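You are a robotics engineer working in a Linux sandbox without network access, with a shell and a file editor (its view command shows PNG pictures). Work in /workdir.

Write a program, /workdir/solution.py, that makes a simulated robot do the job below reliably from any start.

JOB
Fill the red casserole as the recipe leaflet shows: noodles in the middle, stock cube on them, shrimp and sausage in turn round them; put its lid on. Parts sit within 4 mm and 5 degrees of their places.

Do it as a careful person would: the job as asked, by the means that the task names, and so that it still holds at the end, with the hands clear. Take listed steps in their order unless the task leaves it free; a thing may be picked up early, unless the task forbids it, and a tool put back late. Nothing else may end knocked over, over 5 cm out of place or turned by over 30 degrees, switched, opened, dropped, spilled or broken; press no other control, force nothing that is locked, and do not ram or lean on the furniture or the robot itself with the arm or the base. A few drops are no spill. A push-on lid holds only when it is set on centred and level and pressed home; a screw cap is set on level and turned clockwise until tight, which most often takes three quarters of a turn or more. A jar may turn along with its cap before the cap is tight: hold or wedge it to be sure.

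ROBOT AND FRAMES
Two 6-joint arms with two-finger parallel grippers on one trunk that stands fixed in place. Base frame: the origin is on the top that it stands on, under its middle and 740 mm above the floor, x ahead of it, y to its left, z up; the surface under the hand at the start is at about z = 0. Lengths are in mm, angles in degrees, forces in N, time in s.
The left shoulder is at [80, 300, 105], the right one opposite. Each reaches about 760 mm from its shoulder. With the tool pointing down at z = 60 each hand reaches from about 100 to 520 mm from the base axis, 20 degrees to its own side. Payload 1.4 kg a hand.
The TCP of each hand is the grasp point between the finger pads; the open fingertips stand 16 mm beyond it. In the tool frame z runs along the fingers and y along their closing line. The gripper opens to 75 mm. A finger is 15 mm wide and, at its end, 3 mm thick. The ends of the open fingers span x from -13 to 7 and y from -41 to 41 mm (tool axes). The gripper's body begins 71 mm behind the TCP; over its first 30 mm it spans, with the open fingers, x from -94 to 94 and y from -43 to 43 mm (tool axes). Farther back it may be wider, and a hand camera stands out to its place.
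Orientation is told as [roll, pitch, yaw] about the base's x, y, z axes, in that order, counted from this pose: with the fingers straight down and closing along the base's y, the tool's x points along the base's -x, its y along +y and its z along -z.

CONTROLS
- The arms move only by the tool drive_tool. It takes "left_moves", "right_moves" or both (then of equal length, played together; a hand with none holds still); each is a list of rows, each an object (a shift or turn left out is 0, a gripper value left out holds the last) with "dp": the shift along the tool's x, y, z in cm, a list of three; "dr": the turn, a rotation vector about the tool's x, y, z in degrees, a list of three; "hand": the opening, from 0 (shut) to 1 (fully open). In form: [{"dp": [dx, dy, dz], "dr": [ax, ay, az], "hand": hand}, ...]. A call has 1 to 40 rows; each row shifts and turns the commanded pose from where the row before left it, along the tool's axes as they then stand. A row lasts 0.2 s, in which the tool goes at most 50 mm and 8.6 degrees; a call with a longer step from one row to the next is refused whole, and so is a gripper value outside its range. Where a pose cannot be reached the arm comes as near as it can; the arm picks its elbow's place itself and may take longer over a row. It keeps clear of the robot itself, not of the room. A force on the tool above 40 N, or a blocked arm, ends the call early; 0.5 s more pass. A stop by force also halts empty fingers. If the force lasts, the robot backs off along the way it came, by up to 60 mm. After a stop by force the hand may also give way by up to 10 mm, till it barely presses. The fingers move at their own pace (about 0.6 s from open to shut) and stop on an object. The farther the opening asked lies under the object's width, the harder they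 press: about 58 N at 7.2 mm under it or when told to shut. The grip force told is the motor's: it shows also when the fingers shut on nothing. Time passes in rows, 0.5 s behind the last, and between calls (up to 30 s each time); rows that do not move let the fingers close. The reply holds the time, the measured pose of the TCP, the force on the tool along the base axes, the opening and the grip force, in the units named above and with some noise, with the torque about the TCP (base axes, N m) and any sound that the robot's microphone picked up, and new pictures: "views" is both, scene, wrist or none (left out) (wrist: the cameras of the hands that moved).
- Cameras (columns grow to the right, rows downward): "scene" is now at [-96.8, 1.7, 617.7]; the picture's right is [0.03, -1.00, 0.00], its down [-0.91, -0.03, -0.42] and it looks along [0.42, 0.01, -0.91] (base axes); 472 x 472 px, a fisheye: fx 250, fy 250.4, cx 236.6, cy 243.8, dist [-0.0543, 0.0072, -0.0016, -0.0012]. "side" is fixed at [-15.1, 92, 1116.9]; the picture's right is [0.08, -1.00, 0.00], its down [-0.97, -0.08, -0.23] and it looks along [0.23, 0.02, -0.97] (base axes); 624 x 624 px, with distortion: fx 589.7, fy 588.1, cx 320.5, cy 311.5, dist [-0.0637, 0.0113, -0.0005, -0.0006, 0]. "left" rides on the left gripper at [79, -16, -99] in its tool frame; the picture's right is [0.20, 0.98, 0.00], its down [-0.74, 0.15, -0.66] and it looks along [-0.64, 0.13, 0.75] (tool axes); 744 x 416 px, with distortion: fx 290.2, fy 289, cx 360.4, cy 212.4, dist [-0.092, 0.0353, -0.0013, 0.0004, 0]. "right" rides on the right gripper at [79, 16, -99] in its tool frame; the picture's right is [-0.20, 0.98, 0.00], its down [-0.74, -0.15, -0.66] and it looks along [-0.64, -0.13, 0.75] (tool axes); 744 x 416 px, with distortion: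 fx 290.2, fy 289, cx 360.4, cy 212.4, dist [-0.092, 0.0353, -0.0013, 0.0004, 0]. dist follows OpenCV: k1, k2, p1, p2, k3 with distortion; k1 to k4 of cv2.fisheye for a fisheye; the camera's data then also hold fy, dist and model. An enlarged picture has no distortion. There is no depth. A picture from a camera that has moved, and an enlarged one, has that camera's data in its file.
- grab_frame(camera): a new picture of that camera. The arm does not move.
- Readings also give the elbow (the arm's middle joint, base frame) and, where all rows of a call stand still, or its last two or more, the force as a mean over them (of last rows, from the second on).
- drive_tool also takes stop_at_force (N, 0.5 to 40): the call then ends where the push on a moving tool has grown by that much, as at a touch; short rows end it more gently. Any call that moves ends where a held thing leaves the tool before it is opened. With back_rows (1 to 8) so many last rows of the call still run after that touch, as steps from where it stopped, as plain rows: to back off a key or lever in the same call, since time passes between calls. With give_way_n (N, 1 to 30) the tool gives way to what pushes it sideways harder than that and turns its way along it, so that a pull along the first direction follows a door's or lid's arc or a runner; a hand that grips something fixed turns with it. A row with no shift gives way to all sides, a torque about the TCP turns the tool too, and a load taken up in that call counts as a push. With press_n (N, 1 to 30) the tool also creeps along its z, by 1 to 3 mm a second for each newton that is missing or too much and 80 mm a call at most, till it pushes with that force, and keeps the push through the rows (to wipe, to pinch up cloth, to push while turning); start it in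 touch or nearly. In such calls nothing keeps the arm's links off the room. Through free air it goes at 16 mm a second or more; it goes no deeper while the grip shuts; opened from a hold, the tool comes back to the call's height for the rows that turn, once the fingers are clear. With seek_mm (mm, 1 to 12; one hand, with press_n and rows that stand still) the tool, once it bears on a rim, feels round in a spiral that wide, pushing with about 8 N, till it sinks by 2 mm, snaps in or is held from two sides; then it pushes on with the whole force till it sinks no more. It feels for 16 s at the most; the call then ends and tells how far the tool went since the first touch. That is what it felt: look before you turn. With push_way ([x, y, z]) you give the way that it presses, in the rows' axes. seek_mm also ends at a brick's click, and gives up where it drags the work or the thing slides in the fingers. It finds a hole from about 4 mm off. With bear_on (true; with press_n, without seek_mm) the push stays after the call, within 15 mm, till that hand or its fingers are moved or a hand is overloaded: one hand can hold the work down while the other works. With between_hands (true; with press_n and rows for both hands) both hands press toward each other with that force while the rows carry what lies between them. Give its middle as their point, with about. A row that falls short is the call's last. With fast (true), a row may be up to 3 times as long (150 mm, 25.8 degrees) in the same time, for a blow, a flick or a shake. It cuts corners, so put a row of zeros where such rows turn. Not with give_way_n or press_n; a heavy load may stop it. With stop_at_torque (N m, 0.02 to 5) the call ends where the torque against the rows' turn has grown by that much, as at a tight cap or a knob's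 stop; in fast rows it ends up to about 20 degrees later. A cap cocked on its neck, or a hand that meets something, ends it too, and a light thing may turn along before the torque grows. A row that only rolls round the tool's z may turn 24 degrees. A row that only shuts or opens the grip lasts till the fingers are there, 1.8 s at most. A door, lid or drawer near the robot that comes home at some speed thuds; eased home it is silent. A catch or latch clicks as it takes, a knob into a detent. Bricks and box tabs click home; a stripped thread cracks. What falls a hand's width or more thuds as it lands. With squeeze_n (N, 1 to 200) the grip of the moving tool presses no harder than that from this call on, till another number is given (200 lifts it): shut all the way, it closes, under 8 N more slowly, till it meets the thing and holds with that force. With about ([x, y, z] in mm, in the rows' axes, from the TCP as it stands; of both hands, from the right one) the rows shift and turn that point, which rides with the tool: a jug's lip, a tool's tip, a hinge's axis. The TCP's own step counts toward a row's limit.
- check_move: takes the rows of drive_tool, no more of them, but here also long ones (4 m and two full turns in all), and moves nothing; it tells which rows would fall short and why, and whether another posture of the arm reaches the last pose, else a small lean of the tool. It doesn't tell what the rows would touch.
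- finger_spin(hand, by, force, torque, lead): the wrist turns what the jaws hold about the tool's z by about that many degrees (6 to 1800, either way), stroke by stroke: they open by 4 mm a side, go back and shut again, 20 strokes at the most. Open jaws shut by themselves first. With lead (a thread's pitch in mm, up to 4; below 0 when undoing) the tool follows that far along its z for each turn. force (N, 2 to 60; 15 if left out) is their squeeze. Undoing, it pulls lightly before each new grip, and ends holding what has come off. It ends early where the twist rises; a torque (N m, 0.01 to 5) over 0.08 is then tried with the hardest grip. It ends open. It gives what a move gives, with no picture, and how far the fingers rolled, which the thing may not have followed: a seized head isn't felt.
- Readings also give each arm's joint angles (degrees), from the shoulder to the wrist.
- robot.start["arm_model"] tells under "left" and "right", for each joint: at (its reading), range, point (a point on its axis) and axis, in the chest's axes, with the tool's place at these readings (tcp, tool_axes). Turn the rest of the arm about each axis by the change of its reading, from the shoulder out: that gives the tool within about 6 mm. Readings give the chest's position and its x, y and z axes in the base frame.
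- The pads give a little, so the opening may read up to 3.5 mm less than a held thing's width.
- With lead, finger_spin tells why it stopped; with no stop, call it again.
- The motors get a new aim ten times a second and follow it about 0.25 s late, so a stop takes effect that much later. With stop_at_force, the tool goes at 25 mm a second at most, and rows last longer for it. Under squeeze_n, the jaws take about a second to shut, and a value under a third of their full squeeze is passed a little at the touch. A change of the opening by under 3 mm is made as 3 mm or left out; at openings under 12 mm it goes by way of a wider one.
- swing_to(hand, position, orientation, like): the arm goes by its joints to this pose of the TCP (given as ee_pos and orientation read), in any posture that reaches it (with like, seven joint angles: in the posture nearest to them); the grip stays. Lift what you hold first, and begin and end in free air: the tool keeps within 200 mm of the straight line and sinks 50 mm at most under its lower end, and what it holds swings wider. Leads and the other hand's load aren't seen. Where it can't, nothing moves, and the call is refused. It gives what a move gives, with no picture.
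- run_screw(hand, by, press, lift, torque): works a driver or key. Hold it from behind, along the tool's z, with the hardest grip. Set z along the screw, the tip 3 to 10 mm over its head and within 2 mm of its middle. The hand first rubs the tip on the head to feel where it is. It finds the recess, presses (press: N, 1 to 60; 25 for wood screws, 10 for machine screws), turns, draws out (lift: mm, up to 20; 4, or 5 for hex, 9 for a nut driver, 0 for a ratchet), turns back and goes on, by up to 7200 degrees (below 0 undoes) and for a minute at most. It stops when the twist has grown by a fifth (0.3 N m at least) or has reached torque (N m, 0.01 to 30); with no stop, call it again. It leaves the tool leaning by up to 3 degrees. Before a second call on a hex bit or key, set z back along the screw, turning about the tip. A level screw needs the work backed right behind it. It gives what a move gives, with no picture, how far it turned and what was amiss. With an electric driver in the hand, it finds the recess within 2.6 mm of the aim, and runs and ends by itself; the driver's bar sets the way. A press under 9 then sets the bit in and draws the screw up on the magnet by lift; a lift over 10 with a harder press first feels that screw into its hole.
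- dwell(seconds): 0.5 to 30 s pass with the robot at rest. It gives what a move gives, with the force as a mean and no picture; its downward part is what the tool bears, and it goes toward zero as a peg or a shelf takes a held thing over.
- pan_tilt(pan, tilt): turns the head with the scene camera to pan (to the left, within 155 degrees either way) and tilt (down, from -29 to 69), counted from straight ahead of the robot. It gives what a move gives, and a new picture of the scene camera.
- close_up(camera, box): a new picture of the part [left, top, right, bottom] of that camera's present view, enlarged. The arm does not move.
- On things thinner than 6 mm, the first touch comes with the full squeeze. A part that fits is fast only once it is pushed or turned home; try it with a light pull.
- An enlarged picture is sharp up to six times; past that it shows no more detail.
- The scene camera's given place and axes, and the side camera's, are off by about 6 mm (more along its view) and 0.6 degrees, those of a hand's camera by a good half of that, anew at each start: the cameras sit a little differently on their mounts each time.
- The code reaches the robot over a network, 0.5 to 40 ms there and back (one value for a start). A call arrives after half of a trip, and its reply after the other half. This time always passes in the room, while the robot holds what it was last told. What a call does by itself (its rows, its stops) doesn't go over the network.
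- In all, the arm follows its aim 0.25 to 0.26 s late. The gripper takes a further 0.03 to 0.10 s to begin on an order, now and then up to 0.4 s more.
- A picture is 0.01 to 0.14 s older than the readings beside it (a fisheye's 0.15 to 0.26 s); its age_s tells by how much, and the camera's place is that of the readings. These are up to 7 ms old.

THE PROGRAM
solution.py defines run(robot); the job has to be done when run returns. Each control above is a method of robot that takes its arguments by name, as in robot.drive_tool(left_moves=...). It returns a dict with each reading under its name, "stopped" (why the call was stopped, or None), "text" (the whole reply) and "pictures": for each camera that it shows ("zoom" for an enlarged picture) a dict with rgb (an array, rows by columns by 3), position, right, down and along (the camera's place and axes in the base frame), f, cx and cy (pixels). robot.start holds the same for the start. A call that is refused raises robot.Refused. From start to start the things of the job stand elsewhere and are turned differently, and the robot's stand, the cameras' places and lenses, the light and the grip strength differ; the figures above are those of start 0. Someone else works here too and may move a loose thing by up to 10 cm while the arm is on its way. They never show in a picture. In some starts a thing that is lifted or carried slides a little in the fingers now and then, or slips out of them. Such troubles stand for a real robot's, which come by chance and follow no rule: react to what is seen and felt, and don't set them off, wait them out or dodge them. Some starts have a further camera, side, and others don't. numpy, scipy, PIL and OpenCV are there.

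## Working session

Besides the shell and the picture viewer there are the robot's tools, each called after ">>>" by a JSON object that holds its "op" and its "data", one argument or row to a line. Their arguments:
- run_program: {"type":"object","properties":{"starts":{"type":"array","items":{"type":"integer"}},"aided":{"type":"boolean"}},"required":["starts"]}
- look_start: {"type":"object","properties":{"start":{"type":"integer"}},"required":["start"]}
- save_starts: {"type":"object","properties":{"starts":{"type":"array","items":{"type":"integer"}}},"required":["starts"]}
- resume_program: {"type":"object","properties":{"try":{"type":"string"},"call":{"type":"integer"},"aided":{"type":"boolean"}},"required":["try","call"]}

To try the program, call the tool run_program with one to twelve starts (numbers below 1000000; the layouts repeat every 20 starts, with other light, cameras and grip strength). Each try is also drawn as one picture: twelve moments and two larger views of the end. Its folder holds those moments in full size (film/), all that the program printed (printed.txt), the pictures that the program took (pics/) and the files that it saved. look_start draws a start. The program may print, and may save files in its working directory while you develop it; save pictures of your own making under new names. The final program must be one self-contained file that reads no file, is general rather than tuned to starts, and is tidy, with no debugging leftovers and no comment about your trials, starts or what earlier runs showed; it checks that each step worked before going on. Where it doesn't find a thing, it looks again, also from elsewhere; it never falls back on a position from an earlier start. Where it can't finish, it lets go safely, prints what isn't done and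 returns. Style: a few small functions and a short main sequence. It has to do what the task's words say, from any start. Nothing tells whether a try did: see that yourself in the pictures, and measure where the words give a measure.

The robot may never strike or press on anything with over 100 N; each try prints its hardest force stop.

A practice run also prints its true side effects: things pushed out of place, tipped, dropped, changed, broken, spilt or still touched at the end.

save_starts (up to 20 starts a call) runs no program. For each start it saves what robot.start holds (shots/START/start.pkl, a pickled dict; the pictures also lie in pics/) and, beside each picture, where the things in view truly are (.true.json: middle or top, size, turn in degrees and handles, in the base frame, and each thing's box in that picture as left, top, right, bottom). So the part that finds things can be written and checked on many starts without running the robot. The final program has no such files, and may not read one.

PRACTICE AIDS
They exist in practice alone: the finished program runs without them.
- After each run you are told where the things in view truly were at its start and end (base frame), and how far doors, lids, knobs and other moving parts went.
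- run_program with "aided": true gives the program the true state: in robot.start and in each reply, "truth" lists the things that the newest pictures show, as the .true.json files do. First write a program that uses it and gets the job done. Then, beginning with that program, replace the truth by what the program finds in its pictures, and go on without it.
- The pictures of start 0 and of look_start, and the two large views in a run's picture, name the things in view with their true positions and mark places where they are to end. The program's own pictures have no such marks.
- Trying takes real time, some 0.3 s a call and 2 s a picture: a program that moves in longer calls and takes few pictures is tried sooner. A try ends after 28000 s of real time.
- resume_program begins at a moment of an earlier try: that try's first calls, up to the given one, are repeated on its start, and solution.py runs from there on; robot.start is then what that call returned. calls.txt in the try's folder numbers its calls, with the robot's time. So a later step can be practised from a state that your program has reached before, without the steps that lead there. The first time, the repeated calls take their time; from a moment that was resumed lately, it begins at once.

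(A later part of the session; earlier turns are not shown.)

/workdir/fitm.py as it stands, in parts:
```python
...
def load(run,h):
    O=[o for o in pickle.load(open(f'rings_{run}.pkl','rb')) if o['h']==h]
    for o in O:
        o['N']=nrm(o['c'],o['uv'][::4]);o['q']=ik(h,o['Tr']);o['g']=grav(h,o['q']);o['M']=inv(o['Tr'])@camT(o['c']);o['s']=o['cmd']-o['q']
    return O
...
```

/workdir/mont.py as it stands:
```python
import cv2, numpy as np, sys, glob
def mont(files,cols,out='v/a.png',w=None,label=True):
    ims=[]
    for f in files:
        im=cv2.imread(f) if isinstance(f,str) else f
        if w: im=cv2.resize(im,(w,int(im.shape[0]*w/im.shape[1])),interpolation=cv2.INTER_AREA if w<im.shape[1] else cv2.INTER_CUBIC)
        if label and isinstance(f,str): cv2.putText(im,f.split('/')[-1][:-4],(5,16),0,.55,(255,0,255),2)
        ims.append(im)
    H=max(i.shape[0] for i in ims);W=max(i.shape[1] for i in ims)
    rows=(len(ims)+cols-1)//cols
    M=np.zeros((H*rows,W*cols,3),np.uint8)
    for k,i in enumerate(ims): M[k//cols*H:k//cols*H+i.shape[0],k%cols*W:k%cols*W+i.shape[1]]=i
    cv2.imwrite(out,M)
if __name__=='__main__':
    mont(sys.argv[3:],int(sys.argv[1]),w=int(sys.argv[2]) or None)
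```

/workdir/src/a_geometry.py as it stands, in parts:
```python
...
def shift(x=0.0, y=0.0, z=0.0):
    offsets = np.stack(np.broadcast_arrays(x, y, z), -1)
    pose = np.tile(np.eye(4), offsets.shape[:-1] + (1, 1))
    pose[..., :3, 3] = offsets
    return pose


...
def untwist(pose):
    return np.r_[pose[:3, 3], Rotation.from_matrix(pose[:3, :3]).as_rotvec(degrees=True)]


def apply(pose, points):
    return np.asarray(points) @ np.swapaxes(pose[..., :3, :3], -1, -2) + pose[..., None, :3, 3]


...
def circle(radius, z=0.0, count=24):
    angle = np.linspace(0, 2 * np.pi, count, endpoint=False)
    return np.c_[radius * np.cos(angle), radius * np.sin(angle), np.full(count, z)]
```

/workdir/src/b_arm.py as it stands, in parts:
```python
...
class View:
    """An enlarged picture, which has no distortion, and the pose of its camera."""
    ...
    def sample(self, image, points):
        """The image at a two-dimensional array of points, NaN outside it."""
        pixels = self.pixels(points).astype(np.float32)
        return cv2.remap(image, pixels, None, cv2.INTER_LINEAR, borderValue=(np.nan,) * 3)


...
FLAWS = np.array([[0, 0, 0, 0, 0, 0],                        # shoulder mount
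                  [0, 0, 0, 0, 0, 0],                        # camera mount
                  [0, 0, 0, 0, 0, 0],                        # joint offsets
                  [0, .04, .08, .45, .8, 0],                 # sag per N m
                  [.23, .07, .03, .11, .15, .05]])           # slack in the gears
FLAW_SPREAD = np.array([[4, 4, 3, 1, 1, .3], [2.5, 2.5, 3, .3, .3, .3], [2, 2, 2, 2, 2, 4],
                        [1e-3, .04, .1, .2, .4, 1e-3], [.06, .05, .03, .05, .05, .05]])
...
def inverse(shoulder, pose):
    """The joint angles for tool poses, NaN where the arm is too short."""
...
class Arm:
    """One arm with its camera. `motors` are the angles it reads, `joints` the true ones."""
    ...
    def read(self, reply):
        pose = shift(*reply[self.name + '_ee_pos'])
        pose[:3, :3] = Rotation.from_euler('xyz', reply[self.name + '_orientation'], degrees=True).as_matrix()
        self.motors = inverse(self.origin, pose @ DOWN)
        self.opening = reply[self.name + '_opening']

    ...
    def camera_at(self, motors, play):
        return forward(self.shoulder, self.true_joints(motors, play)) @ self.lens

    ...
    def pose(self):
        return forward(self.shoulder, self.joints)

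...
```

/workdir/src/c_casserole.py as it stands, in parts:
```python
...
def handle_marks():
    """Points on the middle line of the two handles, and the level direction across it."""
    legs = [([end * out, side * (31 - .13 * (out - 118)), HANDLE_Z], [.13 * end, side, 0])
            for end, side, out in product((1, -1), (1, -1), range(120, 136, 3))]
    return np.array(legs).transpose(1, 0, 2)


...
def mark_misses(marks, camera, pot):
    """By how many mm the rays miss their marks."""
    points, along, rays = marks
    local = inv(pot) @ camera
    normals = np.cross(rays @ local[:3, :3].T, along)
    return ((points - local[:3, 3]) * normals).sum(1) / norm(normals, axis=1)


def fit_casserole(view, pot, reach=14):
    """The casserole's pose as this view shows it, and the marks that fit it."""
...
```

```bash
cd /workdir; cat > t_cal.py <<'E'
import sys,pickle
exec(open('src/a_geometry.py').read()+open('src/b_arm.py').read()+open('src/c_casserole.py').read())
from mont import mont
np.set_printoptions(precision=2,suppress=True,linewidth=170)
def mkview(d):
    v=View.__new__(View);v.__dict__.update(d);v.rgb=v.rgb.astype(np.float32);return v
def mkarm(e):
    a=Arm.__new__(Arm);a.name=e['arm'];a.side=1 if a.name=='left' else -1;a.origin=shift(60,300*a.side,105);a.mount=e['mount'];a.flaws=FLAWS.copy();return a
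if __name__=='__main__':
  D=pickle.load(open(f'runs/{sys.argv[1]}/log.pkl','rb'));pot=D['pot']
  ims=[]
  for name in('left','right'):
    L=[e for e in D['log'] if e['arm']==name and e['tag']=='cal'];a=mkarm(L[0]);O=[]
    print('miss',np.std([e['got']-e['want'] for e in L],0),L[-1]['fr'],L[-1]['bias'])
    for e in L:
        v=mkview(e['v']);p,m=fit_casserole(v,pot,28);O.append((v,m))
        im=v.rgb[...,::-1].astype(np.uint8).copy()
        for u in m[2][:,:2]*v.focal+v.centre: cv2.circle(im,tuple(np.int32(u+.5)),2,(0,255,0),-1)
        ims.append(im)
        if len(O)<4: print(v.focal,m.shape[1],(m[0][:,2]<60).sum(),mark_misses(m,v.pose,p).std().round(2),untwist(inv(pot)@p))
    def f(x,O):
        a.flaws=FLAWS+x.reshape(5,6)*FLAW_SPREAD
        return np.concatenate([mark_misses(m,a.camera_at(*v.posture),pot)/1.2 for v,m in O]+[x])
    for n in(8,12,len(O)):
        s=least_squares(f,np.zeros(30),args=(O[:n],),loss='soft_l1')
        print(name,n,'rms',f(s.x,O[:n])[:-30].std()*1.2,'all',f(s.x,O)[:-30].std()*1.2)
        E=[]
        for v,m in O:
            v.pose=a.camera_at(*v.posture);p,_=fit_casserole(v,pot,8);c=v.pose@shift(z=180);E.append(np.r_[(p@inv(pot)@c)[:3,3]-c[:3,3],untwist(inv(pot)@p)[3:]])
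        print('   err at 180',np.std(E,0),np.abs(E).max(0))
    print(a.flaws)
    r=np.concatenate([np.c_[m[0],mark_misses(m,v.pose,fit_casserole(v,pot,8)[0])] for v,m in O]);r=r[r[:,2]<60]
    print('legs',[np.mean(r[(r[:,0]*i>0)&(r[:,1]*j>0),3]).round(2) for i in(1,-1) for j in(1,-1)])
    S=[e for e in D['log'] if e['arm']==name and e['tag']=='stair']
    for e in S:
        v=mkview(e['v']);v.pose=a.camera_at(v.posture[0],0*v.posture[1]);p,m=fit_casserole(v,pot,8)
        q=inverse(a.shoulder,pot@inv(p)@v.pose@inv(a.lens))
        if e is S[0]: q0,m0,a0=q,v.posture[0],e['aim']
        print((e['aim']-a0)[[0,3,4]],(v.posture[0]-m0)[[0,3,4]],(q-q0-v.posture[0]+m0))
  mont(ims[:6]+ims[-6:],4,w=500)
E
python3 t_cal.py 013_start1
```

```text
miss [1.42 0.32 0.37 0.33 0.96 0.97] [0.46 1.13 1.09 0.89 0.98 1.07] [ 0.15  0.05 -0.07 -0.19  0.36  0.09]
275.7 72 8 0.13 [-1.67 10.57 -6.73  0.16  2.19  3.08]
275.7 51 9 0.17 [-18.17   1.4   -2.15  -1.29   0.93   4.41]
275.7 68 7 0.1 [ -4.73   5.79 -11.01  -0.22   3.71   2.61]
left 8 rms 0.40937057243614494 all 1.5056701933663899
   err at 180 [1.16 0.88 1.03 0.25 0.27 0.56] [4.59 1.81 2.21 0.7  0.51 1.53]
left 12 rms 1.4966352942858092 all 1.5337226911130966
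   err at 180 [1.3  0.89 1.84 0.37 0.54 0.63] [3.94 2.14 3.75 1.4  1.03 1.63]
left 24 rms 1.2062866030938266 all 1.2062866030938266
   err at 180 [0.97 0.47 0.98 0.25 0.21 0.56] [3.98 1.33 1.99 0.73 0.5  1.42]
[[-1.42 -1.26 -0.63 -0.46 -1.22  0.01]
 [-0.69 -1.37  0.99 -0.08 -0.03  0.02]
 [ 0.36  0.7  -1.62  0.21  1.06  3.79]
 [ 0.    0.09  0.25  0.19  1.51 -0.  ]
 [ 0.12  0.1   0.04  0.08  0.08  0.15]]
legs [np.float64(0.96), np.float64(0.21), np.float64(0.27), np.float64(0.48)]
[0. 0. 0.] [0. 0. 0.] [0. 0. 0. 0. 0. 0.]
[0.25 0.5  0.5 ] [0.25 0.4  0.72] [ 0.04 -0.06 -0.    0.06  0.04  0.18]
[0. 0. 0.] [0.24 0.43 0.74] [ 0.05 -0.13  0.08  0.04  0.1   0.17]
[-0.25 -0.5  -0.5 ] [0.2  0.41 0.66] [ 0.1  -0.08  0.01  0.11  0.2   0.28]
[-0.5 -1.  -1. ] [0.07 0.39 0.57] [ 0.19 -0.12  0.04  0.11  0.21  0.02]
[-0.75 -1.5  -1.5 ] [-0.11  0.38  0.54] [ 0.36 -0.07  0.08  0.09  0.23  0.04]
[-1. -2. -2.] [-0.14  0.15  0.2 ] [ 0.39 -0.02  0.05  0.13  0.28  0.04]
[-1.25 -2.5  -2.5 ] [-0.43 -0.45 -0.41] [ 0.45  0.03 -0.01  0.21  0.32  0.01]
[-1.5 -3.  -3. ] [-0.5  -0.86 -0.71] [ 0.38 -0.07  0.06  0.16  0.25 -0.05]
[-1.75 -3.5  -3.5 ] [-0.61 -1.57 -1.07] [0.35 0.02 0.05 0.16 0.31 0.2 ]
[-2. -4. -4.] [-1.07 -1.76 -1.83] [ 0.37 -0.    0.04  0.13  0.35  0.21]
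[-2.25 -4.5  -4.5 ] [-1.26 -2.33 -2.2 ] [ 0.39 -0.02  0.06  0.17  0.3   0.14]
[-2. -4. -4.] [-1.28 -2.39 -2.24] [ 0.34  0.09 -0.02  0.17  0.09 -0.58]
[-1.75 -3.5  -3.5 ] [-1.22 -2.36 -2.17] [ 0.3   0.04  0.    0.12  0.08 -0.34]
[-1.5 -3.  -3. ] [-1.04 -2.31 -2.1 ] [ 0.09  0.    0.07  0.06 -0.   -0.36]
[-1.25 -2.5  -2.5 ] [-1.05 -2.28 -2.08] [ 0.12 -0.01  0.09  0.03 -0.01 -0.31]
[-1. -2. -2.] [-1.02 -2.02 -2.01] [ 0.11 -0.02  0.02  0.07  0.02  0.1 ]
[-0.75 -1.5  -1.5 ] [-0.89 -1.55 -1.36] [-0.01  0.03  0.01 -0.05 -0.06 -0.22]
[-0.5 -1.  -1. ] [-0.48 -1.09 -0.74] [ 0.01 -0.01 -0.01  0.07 -0.05 -0.02]
[-0.25 -0.5  -0.5 ] [-0.33 -0.48 -0.32] [ 0.01 -0.07  0.12 -0.04 -0.    0.03]
[ 0.  0. -0.] [-0.18  0.06 -0.02] [ 0.03 -0.04  0.04  0.01  0.    0.04]
[0.25 0.5  0.5 ] [0.26 0.51 0.5 ] [ 0.02 -0.04  0.    0.08  0.01  0.19]
miss [0.58 0.56 1.16 0.86 0.53 1.01] [0.62 1.08 0.89 1.36 1.15 0.57] [ 0.78 -1.18  0.56  0.42  1.5  -0.93]
275.7 84 9 0.22 [  3.99 -18.14 -10.98  -3.77   0.71   3.  ]
275.7 3 1 0.05 [  6.16 -25.53   1.29   0.38  -0.32   4.01]
275.7 92 6 0.08 [  6.72 -16.33  -6.07  -3.37   0.83   1.77]
right 8 rms 1.5412315931663578 all 1.5752201755266588
   err at 180 [2.92 2.07 1.32 0.62 0.28 0.7 ] [10.66  8.12  4.95  2.63  0.59  2.07]
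right 12 rms 1.7323546266156085 all 1.5645946687285957
   err at 180 [3.02 2.33 1.62 0.76 0.23 0.81] [9.52 8.2  5.83 3.14 0.52 2.01]
right 22 rms 1.412225696316135 all 1.412225696316135
   err at 180 [2.72 3.17 0.88 0.52 0.22 0.68] [ 8.67 13.78  3.    1.76  0.52  1.71]
[[-15.61  -3.51   0.7    0.18  -0.73  -0.01]
 [ -1.03  -0.16  -0.32  -0.17   0.11   0.16]
 [ -0.48   0.81  -0.58  -3.07  -0.83   2.26]
 [  0.     0.01   0.1    0.15   0.82  -0.  ]
 [  0.19   0.03   0.03   0.07   0.11   0.06]]
legs [np.float64(-0.69), np.float64(0.11), np.float64(0.17), np.float64(-0.0)]
```

View /workdir/v/a.png

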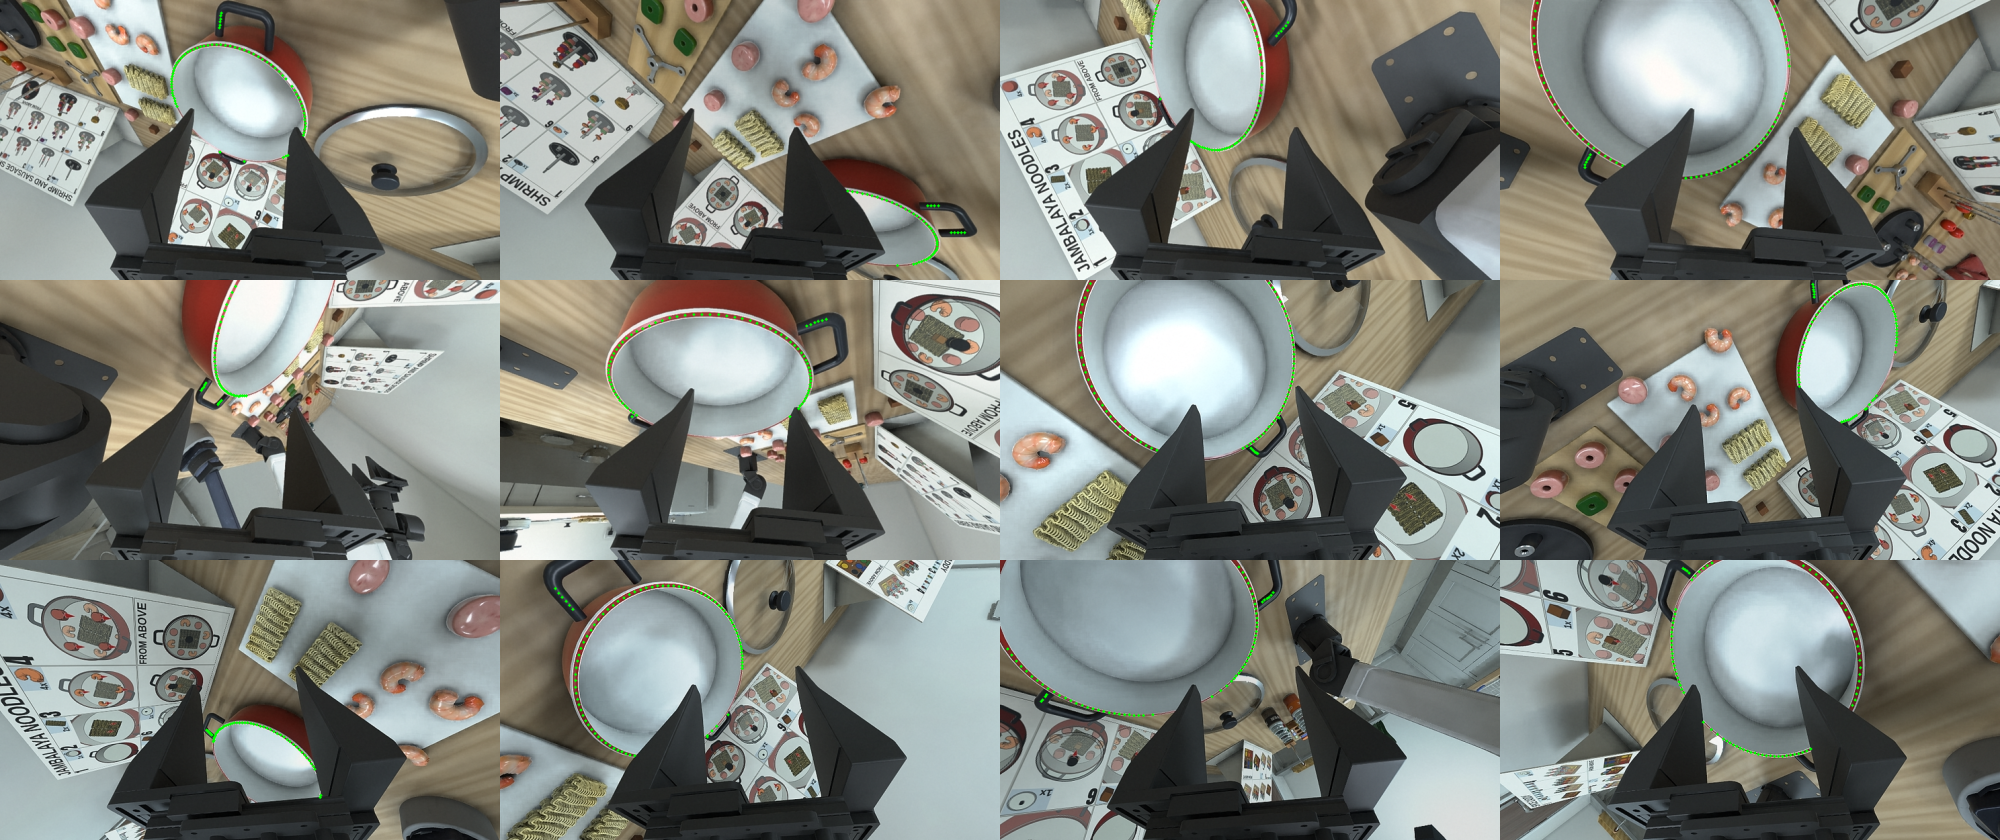

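```bash
cd /workdir; cat > t_cal2.py <<'E'
exec(open('t_cal.py').read().split("if __name__")[0])
D=pickle.load(open(f'runs/{sys.argv[1]}/log.pkl','rb'));pot=D['pot']
for name in('left','right'):
    L=[e for e in D['log'] if e['arm']==name and e['tag']=='cal'];a=mkarm(L[0]);V=[mkview(e['v']) for e in L]
    if name=='left':
      last=L[0]['want']
      for e in L[:14]: print((e['want']-last).round(0),e['got']-e['want'],(e['aim']-e['v']['posture'][0])*e['way']);last=e['want']
    def f(x,O):
        a.flaws=FLAWS+x.reshape(5,6)*FLAW_SPREAD
        return np.concatenate([mark_misses(m,a.camera_at(*v.posture),pot)/1.0 for v,m in O]+[x])
    x=np.zeros(30)
    for reach in(28,20,10):
        O=[]
        for v in V:
            v.pose=a.camera_at(*v.posture);m=fit_casserole(v,pot,reach)[1]
            if m.shape[1]>40: O.append((v,m))
        x=least_squares(f,x,args=(O,),loss='cauchy').x;f(x,O)
        print(name,len(O),np.array([np.sqrt((mark_misses(m,a.camera_at(*v.posture),pot)**2).mean()) for v,m in O]))
    print(a.flaws)
    for n in(6,8,12,len(O)):
        s=least_squares(f,np.zeros(30),args=(O[:n],),loss='soft_l1')
        print(name,n,'rms',f(s.x,O[:n])[:-30].std(),'all',f(s.x,O)[:-30].std())
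        E=[]
        for v,m in O:
            v.pose=a.camera_at(*v.posture);p,_=fit_casserole(v,pot,8);c=v.pose@shift(z=180);E.append(np.r_[(p@inv(pot)@c)[:3,3]-c[:3,3],untwist(inv(pot)@p)[3:]])
        print('   err at 180',np.std(E,0),np.abs(E).max(0))
E
python3 t_cal2.py 013_start1
```

```text
[0. 0. 0. 0. 0. 0.] [-0.28  0.24 -0.01  0.06 -0.32  0.16] [0.04 0.45 0.76 1.15 1.07 0.71]
[-39.  60. -53.  -8. -23. -70.] [ 0.32  0.39 -0.12 -0.29  0.6   0.5 ] [0.29 1.14 1.01 0.84 1.11 1.17]
[ 98. -69.  74.  12.  53.  86.] [ 0.28 -0.49  0.01  0.92 -0.67  0.19] [0.27 0.31 0.75 0.55 1.22 0.56]
[-96.  45. -30. -15. -68.  97.] [-0.06  0.41 -0.56 -0.03  0.34 -0.51] [0.32 0.61 0.64 1.2  1.   1.33]
[  9. -77.  31.   7.  23.  -5.] [ 6.5  -0.66  0.33 -0.3   4.07  4.28] [-5.91  0.41  0.84  0.97 -3.12  4.73]
[ 42.  79. -41.   6.  27.  37.] [-1.4   0.13  0.44  0.07 -1.58 -0.76] [0.1  0.96 1.3  0.87 0.88 0.79]
[ -54.  -35.   27.  -25.  -48. -212.] [ 0.02  0.43 -0.44 -0.19  0.19 -0.63] [0.24 0.77 0.89 1.03 0.87 1.03]
[ 40.  48. -47.  13.  40.  23.] [ 0.15 -0.6   0.93 -0.22 -0.51  0.31] [-0.17  1.67  2.03  1.31  1.11  0.93]
[ 32. -70.  58.   4.  17. 189.] [-0.35  0.37 -0.55  0.18  0.23  0.04] [0.17 0.53 0.69 1.15 0.82 0.94]
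[-33.  15.  -6. -11. -24.  -4.] [ 1.15 -0.2  -0.22  0.21  0.58  0.54] [0.88 0.54 1.34 0.99 1.26 1.42]
[  29.   22.   -3.    2.   20. -179.] [-0.5   0.11 -0.31  0.31 -0.36 -0.03] [0.43 0.74 0.99 0.73 1.03 1.25]
[-41.  11. -13. -13. -45. -27.] [ 0.12 -0.1   0.07 -0.07  0.26 -0.03] [0.47 1.07 1.13 1.15 1.24 1.15]
[  2.  11. -25.  30.   5. 140.] [-0.14  0.12  0.16 -0.49 -0.23  0.23] [0.45 1.19 1.35 1.42 1.03 1.02]
[ -4. -24.  41. -35. -29.  37.] [-0.01  0.2   0.14  0.34  0.02  0.07] [0.4  0.93 0.74 1.07 1.18 1.01]
left 23 [0.47 0.51 0.32 0.33 2.4  0.53 0.37 0.55 5.92 0.7  0.56 0.31 0.27 0.23 0.22 0.35 0.88 0.91 0.38 0.21 0.44 0.34 0.25]
left 23 [0.5  0.62 0.33 0.26 2.54 0.44 0.25 0.6  0.82 0.7  0.5  0.33 0.38 0.26 0.29 0.37 0.74 0.9  0.42 0.34 0.79 0.33 0.24]
left 23 [0.54 0.63 0.31 0.29 2.5  0.45 0.22 0.59 0.84 0.75 0.53 0.31 0.36 0.24 0.3  0.38 0.73 0.93 0.38 0.33 0.78 0.33 0.23]
[[-1.45 -1.49 -3.18 -0.03 -0.93  0.01]
 [-0.47 -1.55  0.1  -0.37 -0.01  0.03]
 [ 0.41  0.53 -2.63  0.83  1.19  4.03]
 [-0.    0.08  0.33 -0.13  0.77 -0.  ]
 [ 0.18  0.11  0.06  0.09  0.05  0.06]]
left 6 rms 0.34481301532789577 all 1.0566108675867596
   err at 180 [1.11 1.04 0.99 0.28 0.29 0.74] [2.62 2.8  1.66 0.74 0.65 2.27]
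left 8 rms 0.3669759205812239 all 1.0315348051672146
   err at 180 [1.25 0.94 1.   0.28 0.23 0.71] [3.38 2.81 1.86 0.73 0.47 2.39]
left 12 rms 0.5136879848611297 all 1.0135943417364532
   err at 180 [0.9  0.88 0.99 0.28 0.33 0.54] [2.41 1.82 2.74 0.62 0.69 1.59]
left 23 rms 0.627279925264678 all 0.627279925264678
   err at 180 [1.02 0.52 0.74 0.22 0.2  0.55] [3.99 0.93 1.52 0.56 0.48 1.75]
right 17 [0.61 0.75 0.6  0.43 0.5  0.44 0.36 0.22 0.28 0.37 0.37 0.17 0.31 0.81 0.66 0.7  0.22]
right 19 [0.59 0.61 0.61 0.43 0.52 0.47 0.37 0.19 0.35 0.27 0.38 0.42 0.36 0.11 0.31 0.82 0.69 0.69 0.23]
right 19 [0.58 0.61 0.61 0.44 0.52 0.46 0.37 0.19 0.34 0.27 0.38 0.45 0.36 0.15 0.31 0.4  0.68 0.69 0.23]
[[-16.92  -3.02   1.63  -0.02  -0.83  -0.01]
 [ -0.94  -0.18   0.31  -0.1    0.1    0.17]
 [ -0.62   0.63  -0.52  -3.16  -0.83   2.31]
 [  0.     0.01   0.1    0.21   0.89  -0.  ]
 [  0.2    0.03   0.03   0.06   0.1    0.04]]
right 6 rms 0.29785686332891953 all 1.2578588504149877
   err at 180 [2.96 1.73 1.   0.37 0.28 0.69] [12.49  6.13  1.87  1.07  0.58  2.35]
right 8 rms 0.3414344952520454 all 0.6916311834149421
   err at 180 [2.51 1.41 0.86 0.27 0.29 0.67] [10.88  4.93  2.05  0.68  0.75  2.35]
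right 12 rms 0.3865780446574642 all 0.5283355151997322
   err at 180 [2.45 1.45 0.8  0.32 0.19 0.67] [10.79  4.97  2.51  0.87  0.61  2.15]
right 19 rms 0.44306255208027534 all 0.44306255208027534
   err at 180 [2.27 1.37 0.79 0.35 0.18 0.64] [9.77 4.46 2.26 0.85 0.52 1.91]
```

```bash
cd /workdir; cat > t_cal3.py <<'E'
exec(open('t_cal.py').read().split("if __name__")[0])
D=pickle.load(open(f'runs/{sys.argv[1]}/log.pkl','rb'));pot=D['pot']
ims=[]
for name in('left','right'):
    L=[e for e in D['log'] if e['arm']==name and e['tag']=='cal' and np.abs(e['got']-e['want']).max()<2.5];a=mkarm(L[0]);V=[mkview(e['v']) for e in L]
    def f(x,O):
        a.flaws=FLAWS+x.reshape(5,6)*FLAW_SPREAD
        return np.concatenate([mark_misses(m,a.camera_at(*v.posture),pot)/1.0 for v,m in O]+[x])
    x=np.zeros(30)
    for reach in(28,20,10):
        O=[]
        for v in V:
            v.pose=a.camera_at(*v.posture);m=fit_casserole(v,pot,reach)[1];m=m[:,m[0][:,2]>60]
            if m.shape[1]>40: O.append((v,m))
        x=least_squares(f,x,args=(O,),loss='cauchy').x;f(x,O)
    print(name,len(O),np.array([np.sqrt((mark_misses(m,a.camera_at(*v.posture),pot)**2).mean()) for v,m in O]))
    print(a.flaws)
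    # orthophoto of the handles at z=56
    X,Y=np.meshgrid(np.arange(-160,160,.5),np.arange(-45,45,.5))
    for v,m in O[:9]:
        v.pose=a.camera_at(*v.posture)
        im=np.nan_to_num(v.sample(v.rgb,apply(pot,np.stack([X,Y,X*0+56],-1))))[...,::-1].astype(np.uint8).copy()
        for p in handle_marks()[0]: cv2.circle(im,(int((p[0]+160)*2),int((p[1]+45)*2)),1,(0,255,0),-1)
        cv2.putText(im,str(apply(inv(pot),v.pose[None,:3,3])[0].round()),(200,90),0,.5,(255,0,255),1)
        ims.append(im)
mont(ims,3)
E
python3 t_cal3.py 013_start1
```

```text
left 22 [0.3  0.42 0.31 0.18 0.36 0.15 0.48 1.04 0.46 0.25 0.27 0.34 0.17 0.19 0.31 0.73 1.18 0.17 0.24 0.78 0.2  0.15]
[[-0.46 -0.11 -1.63 -0.01 -1.04  0.  ]
 [-0.18 -1.59  0.47 -0.31 -0.07 -0.04]
 [ 0.07  0.78 -1.43  0.5   1.21  4.03]
 [-0.    0.05  0.14  0.15  0.91 -0.  ]
 [ 0.19  0.05  0.04  0.07  0.06  0.03]]
right 18 [0.45 0.62 0.24 0.27 0.48 0.41 0.36 0.12 0.27 0.31 0.21 0.27 0.08 0.27 0.28 0.46 0.3  0.23]
[[-19.99  -1.53   1.91  -0.07  -0.82  -0.02]
 [ -0.95  -0.07   0.36  -0.07   0.11   0.18]
 [ -1.02   0.64  -0.36  -3.21  -0.81   2.31]
 [ -0.     0.01   0.07   0.27   0.88  -0.  ]
 [  0.2    0.03   0.03   0.06   0.1    0.03]]
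```

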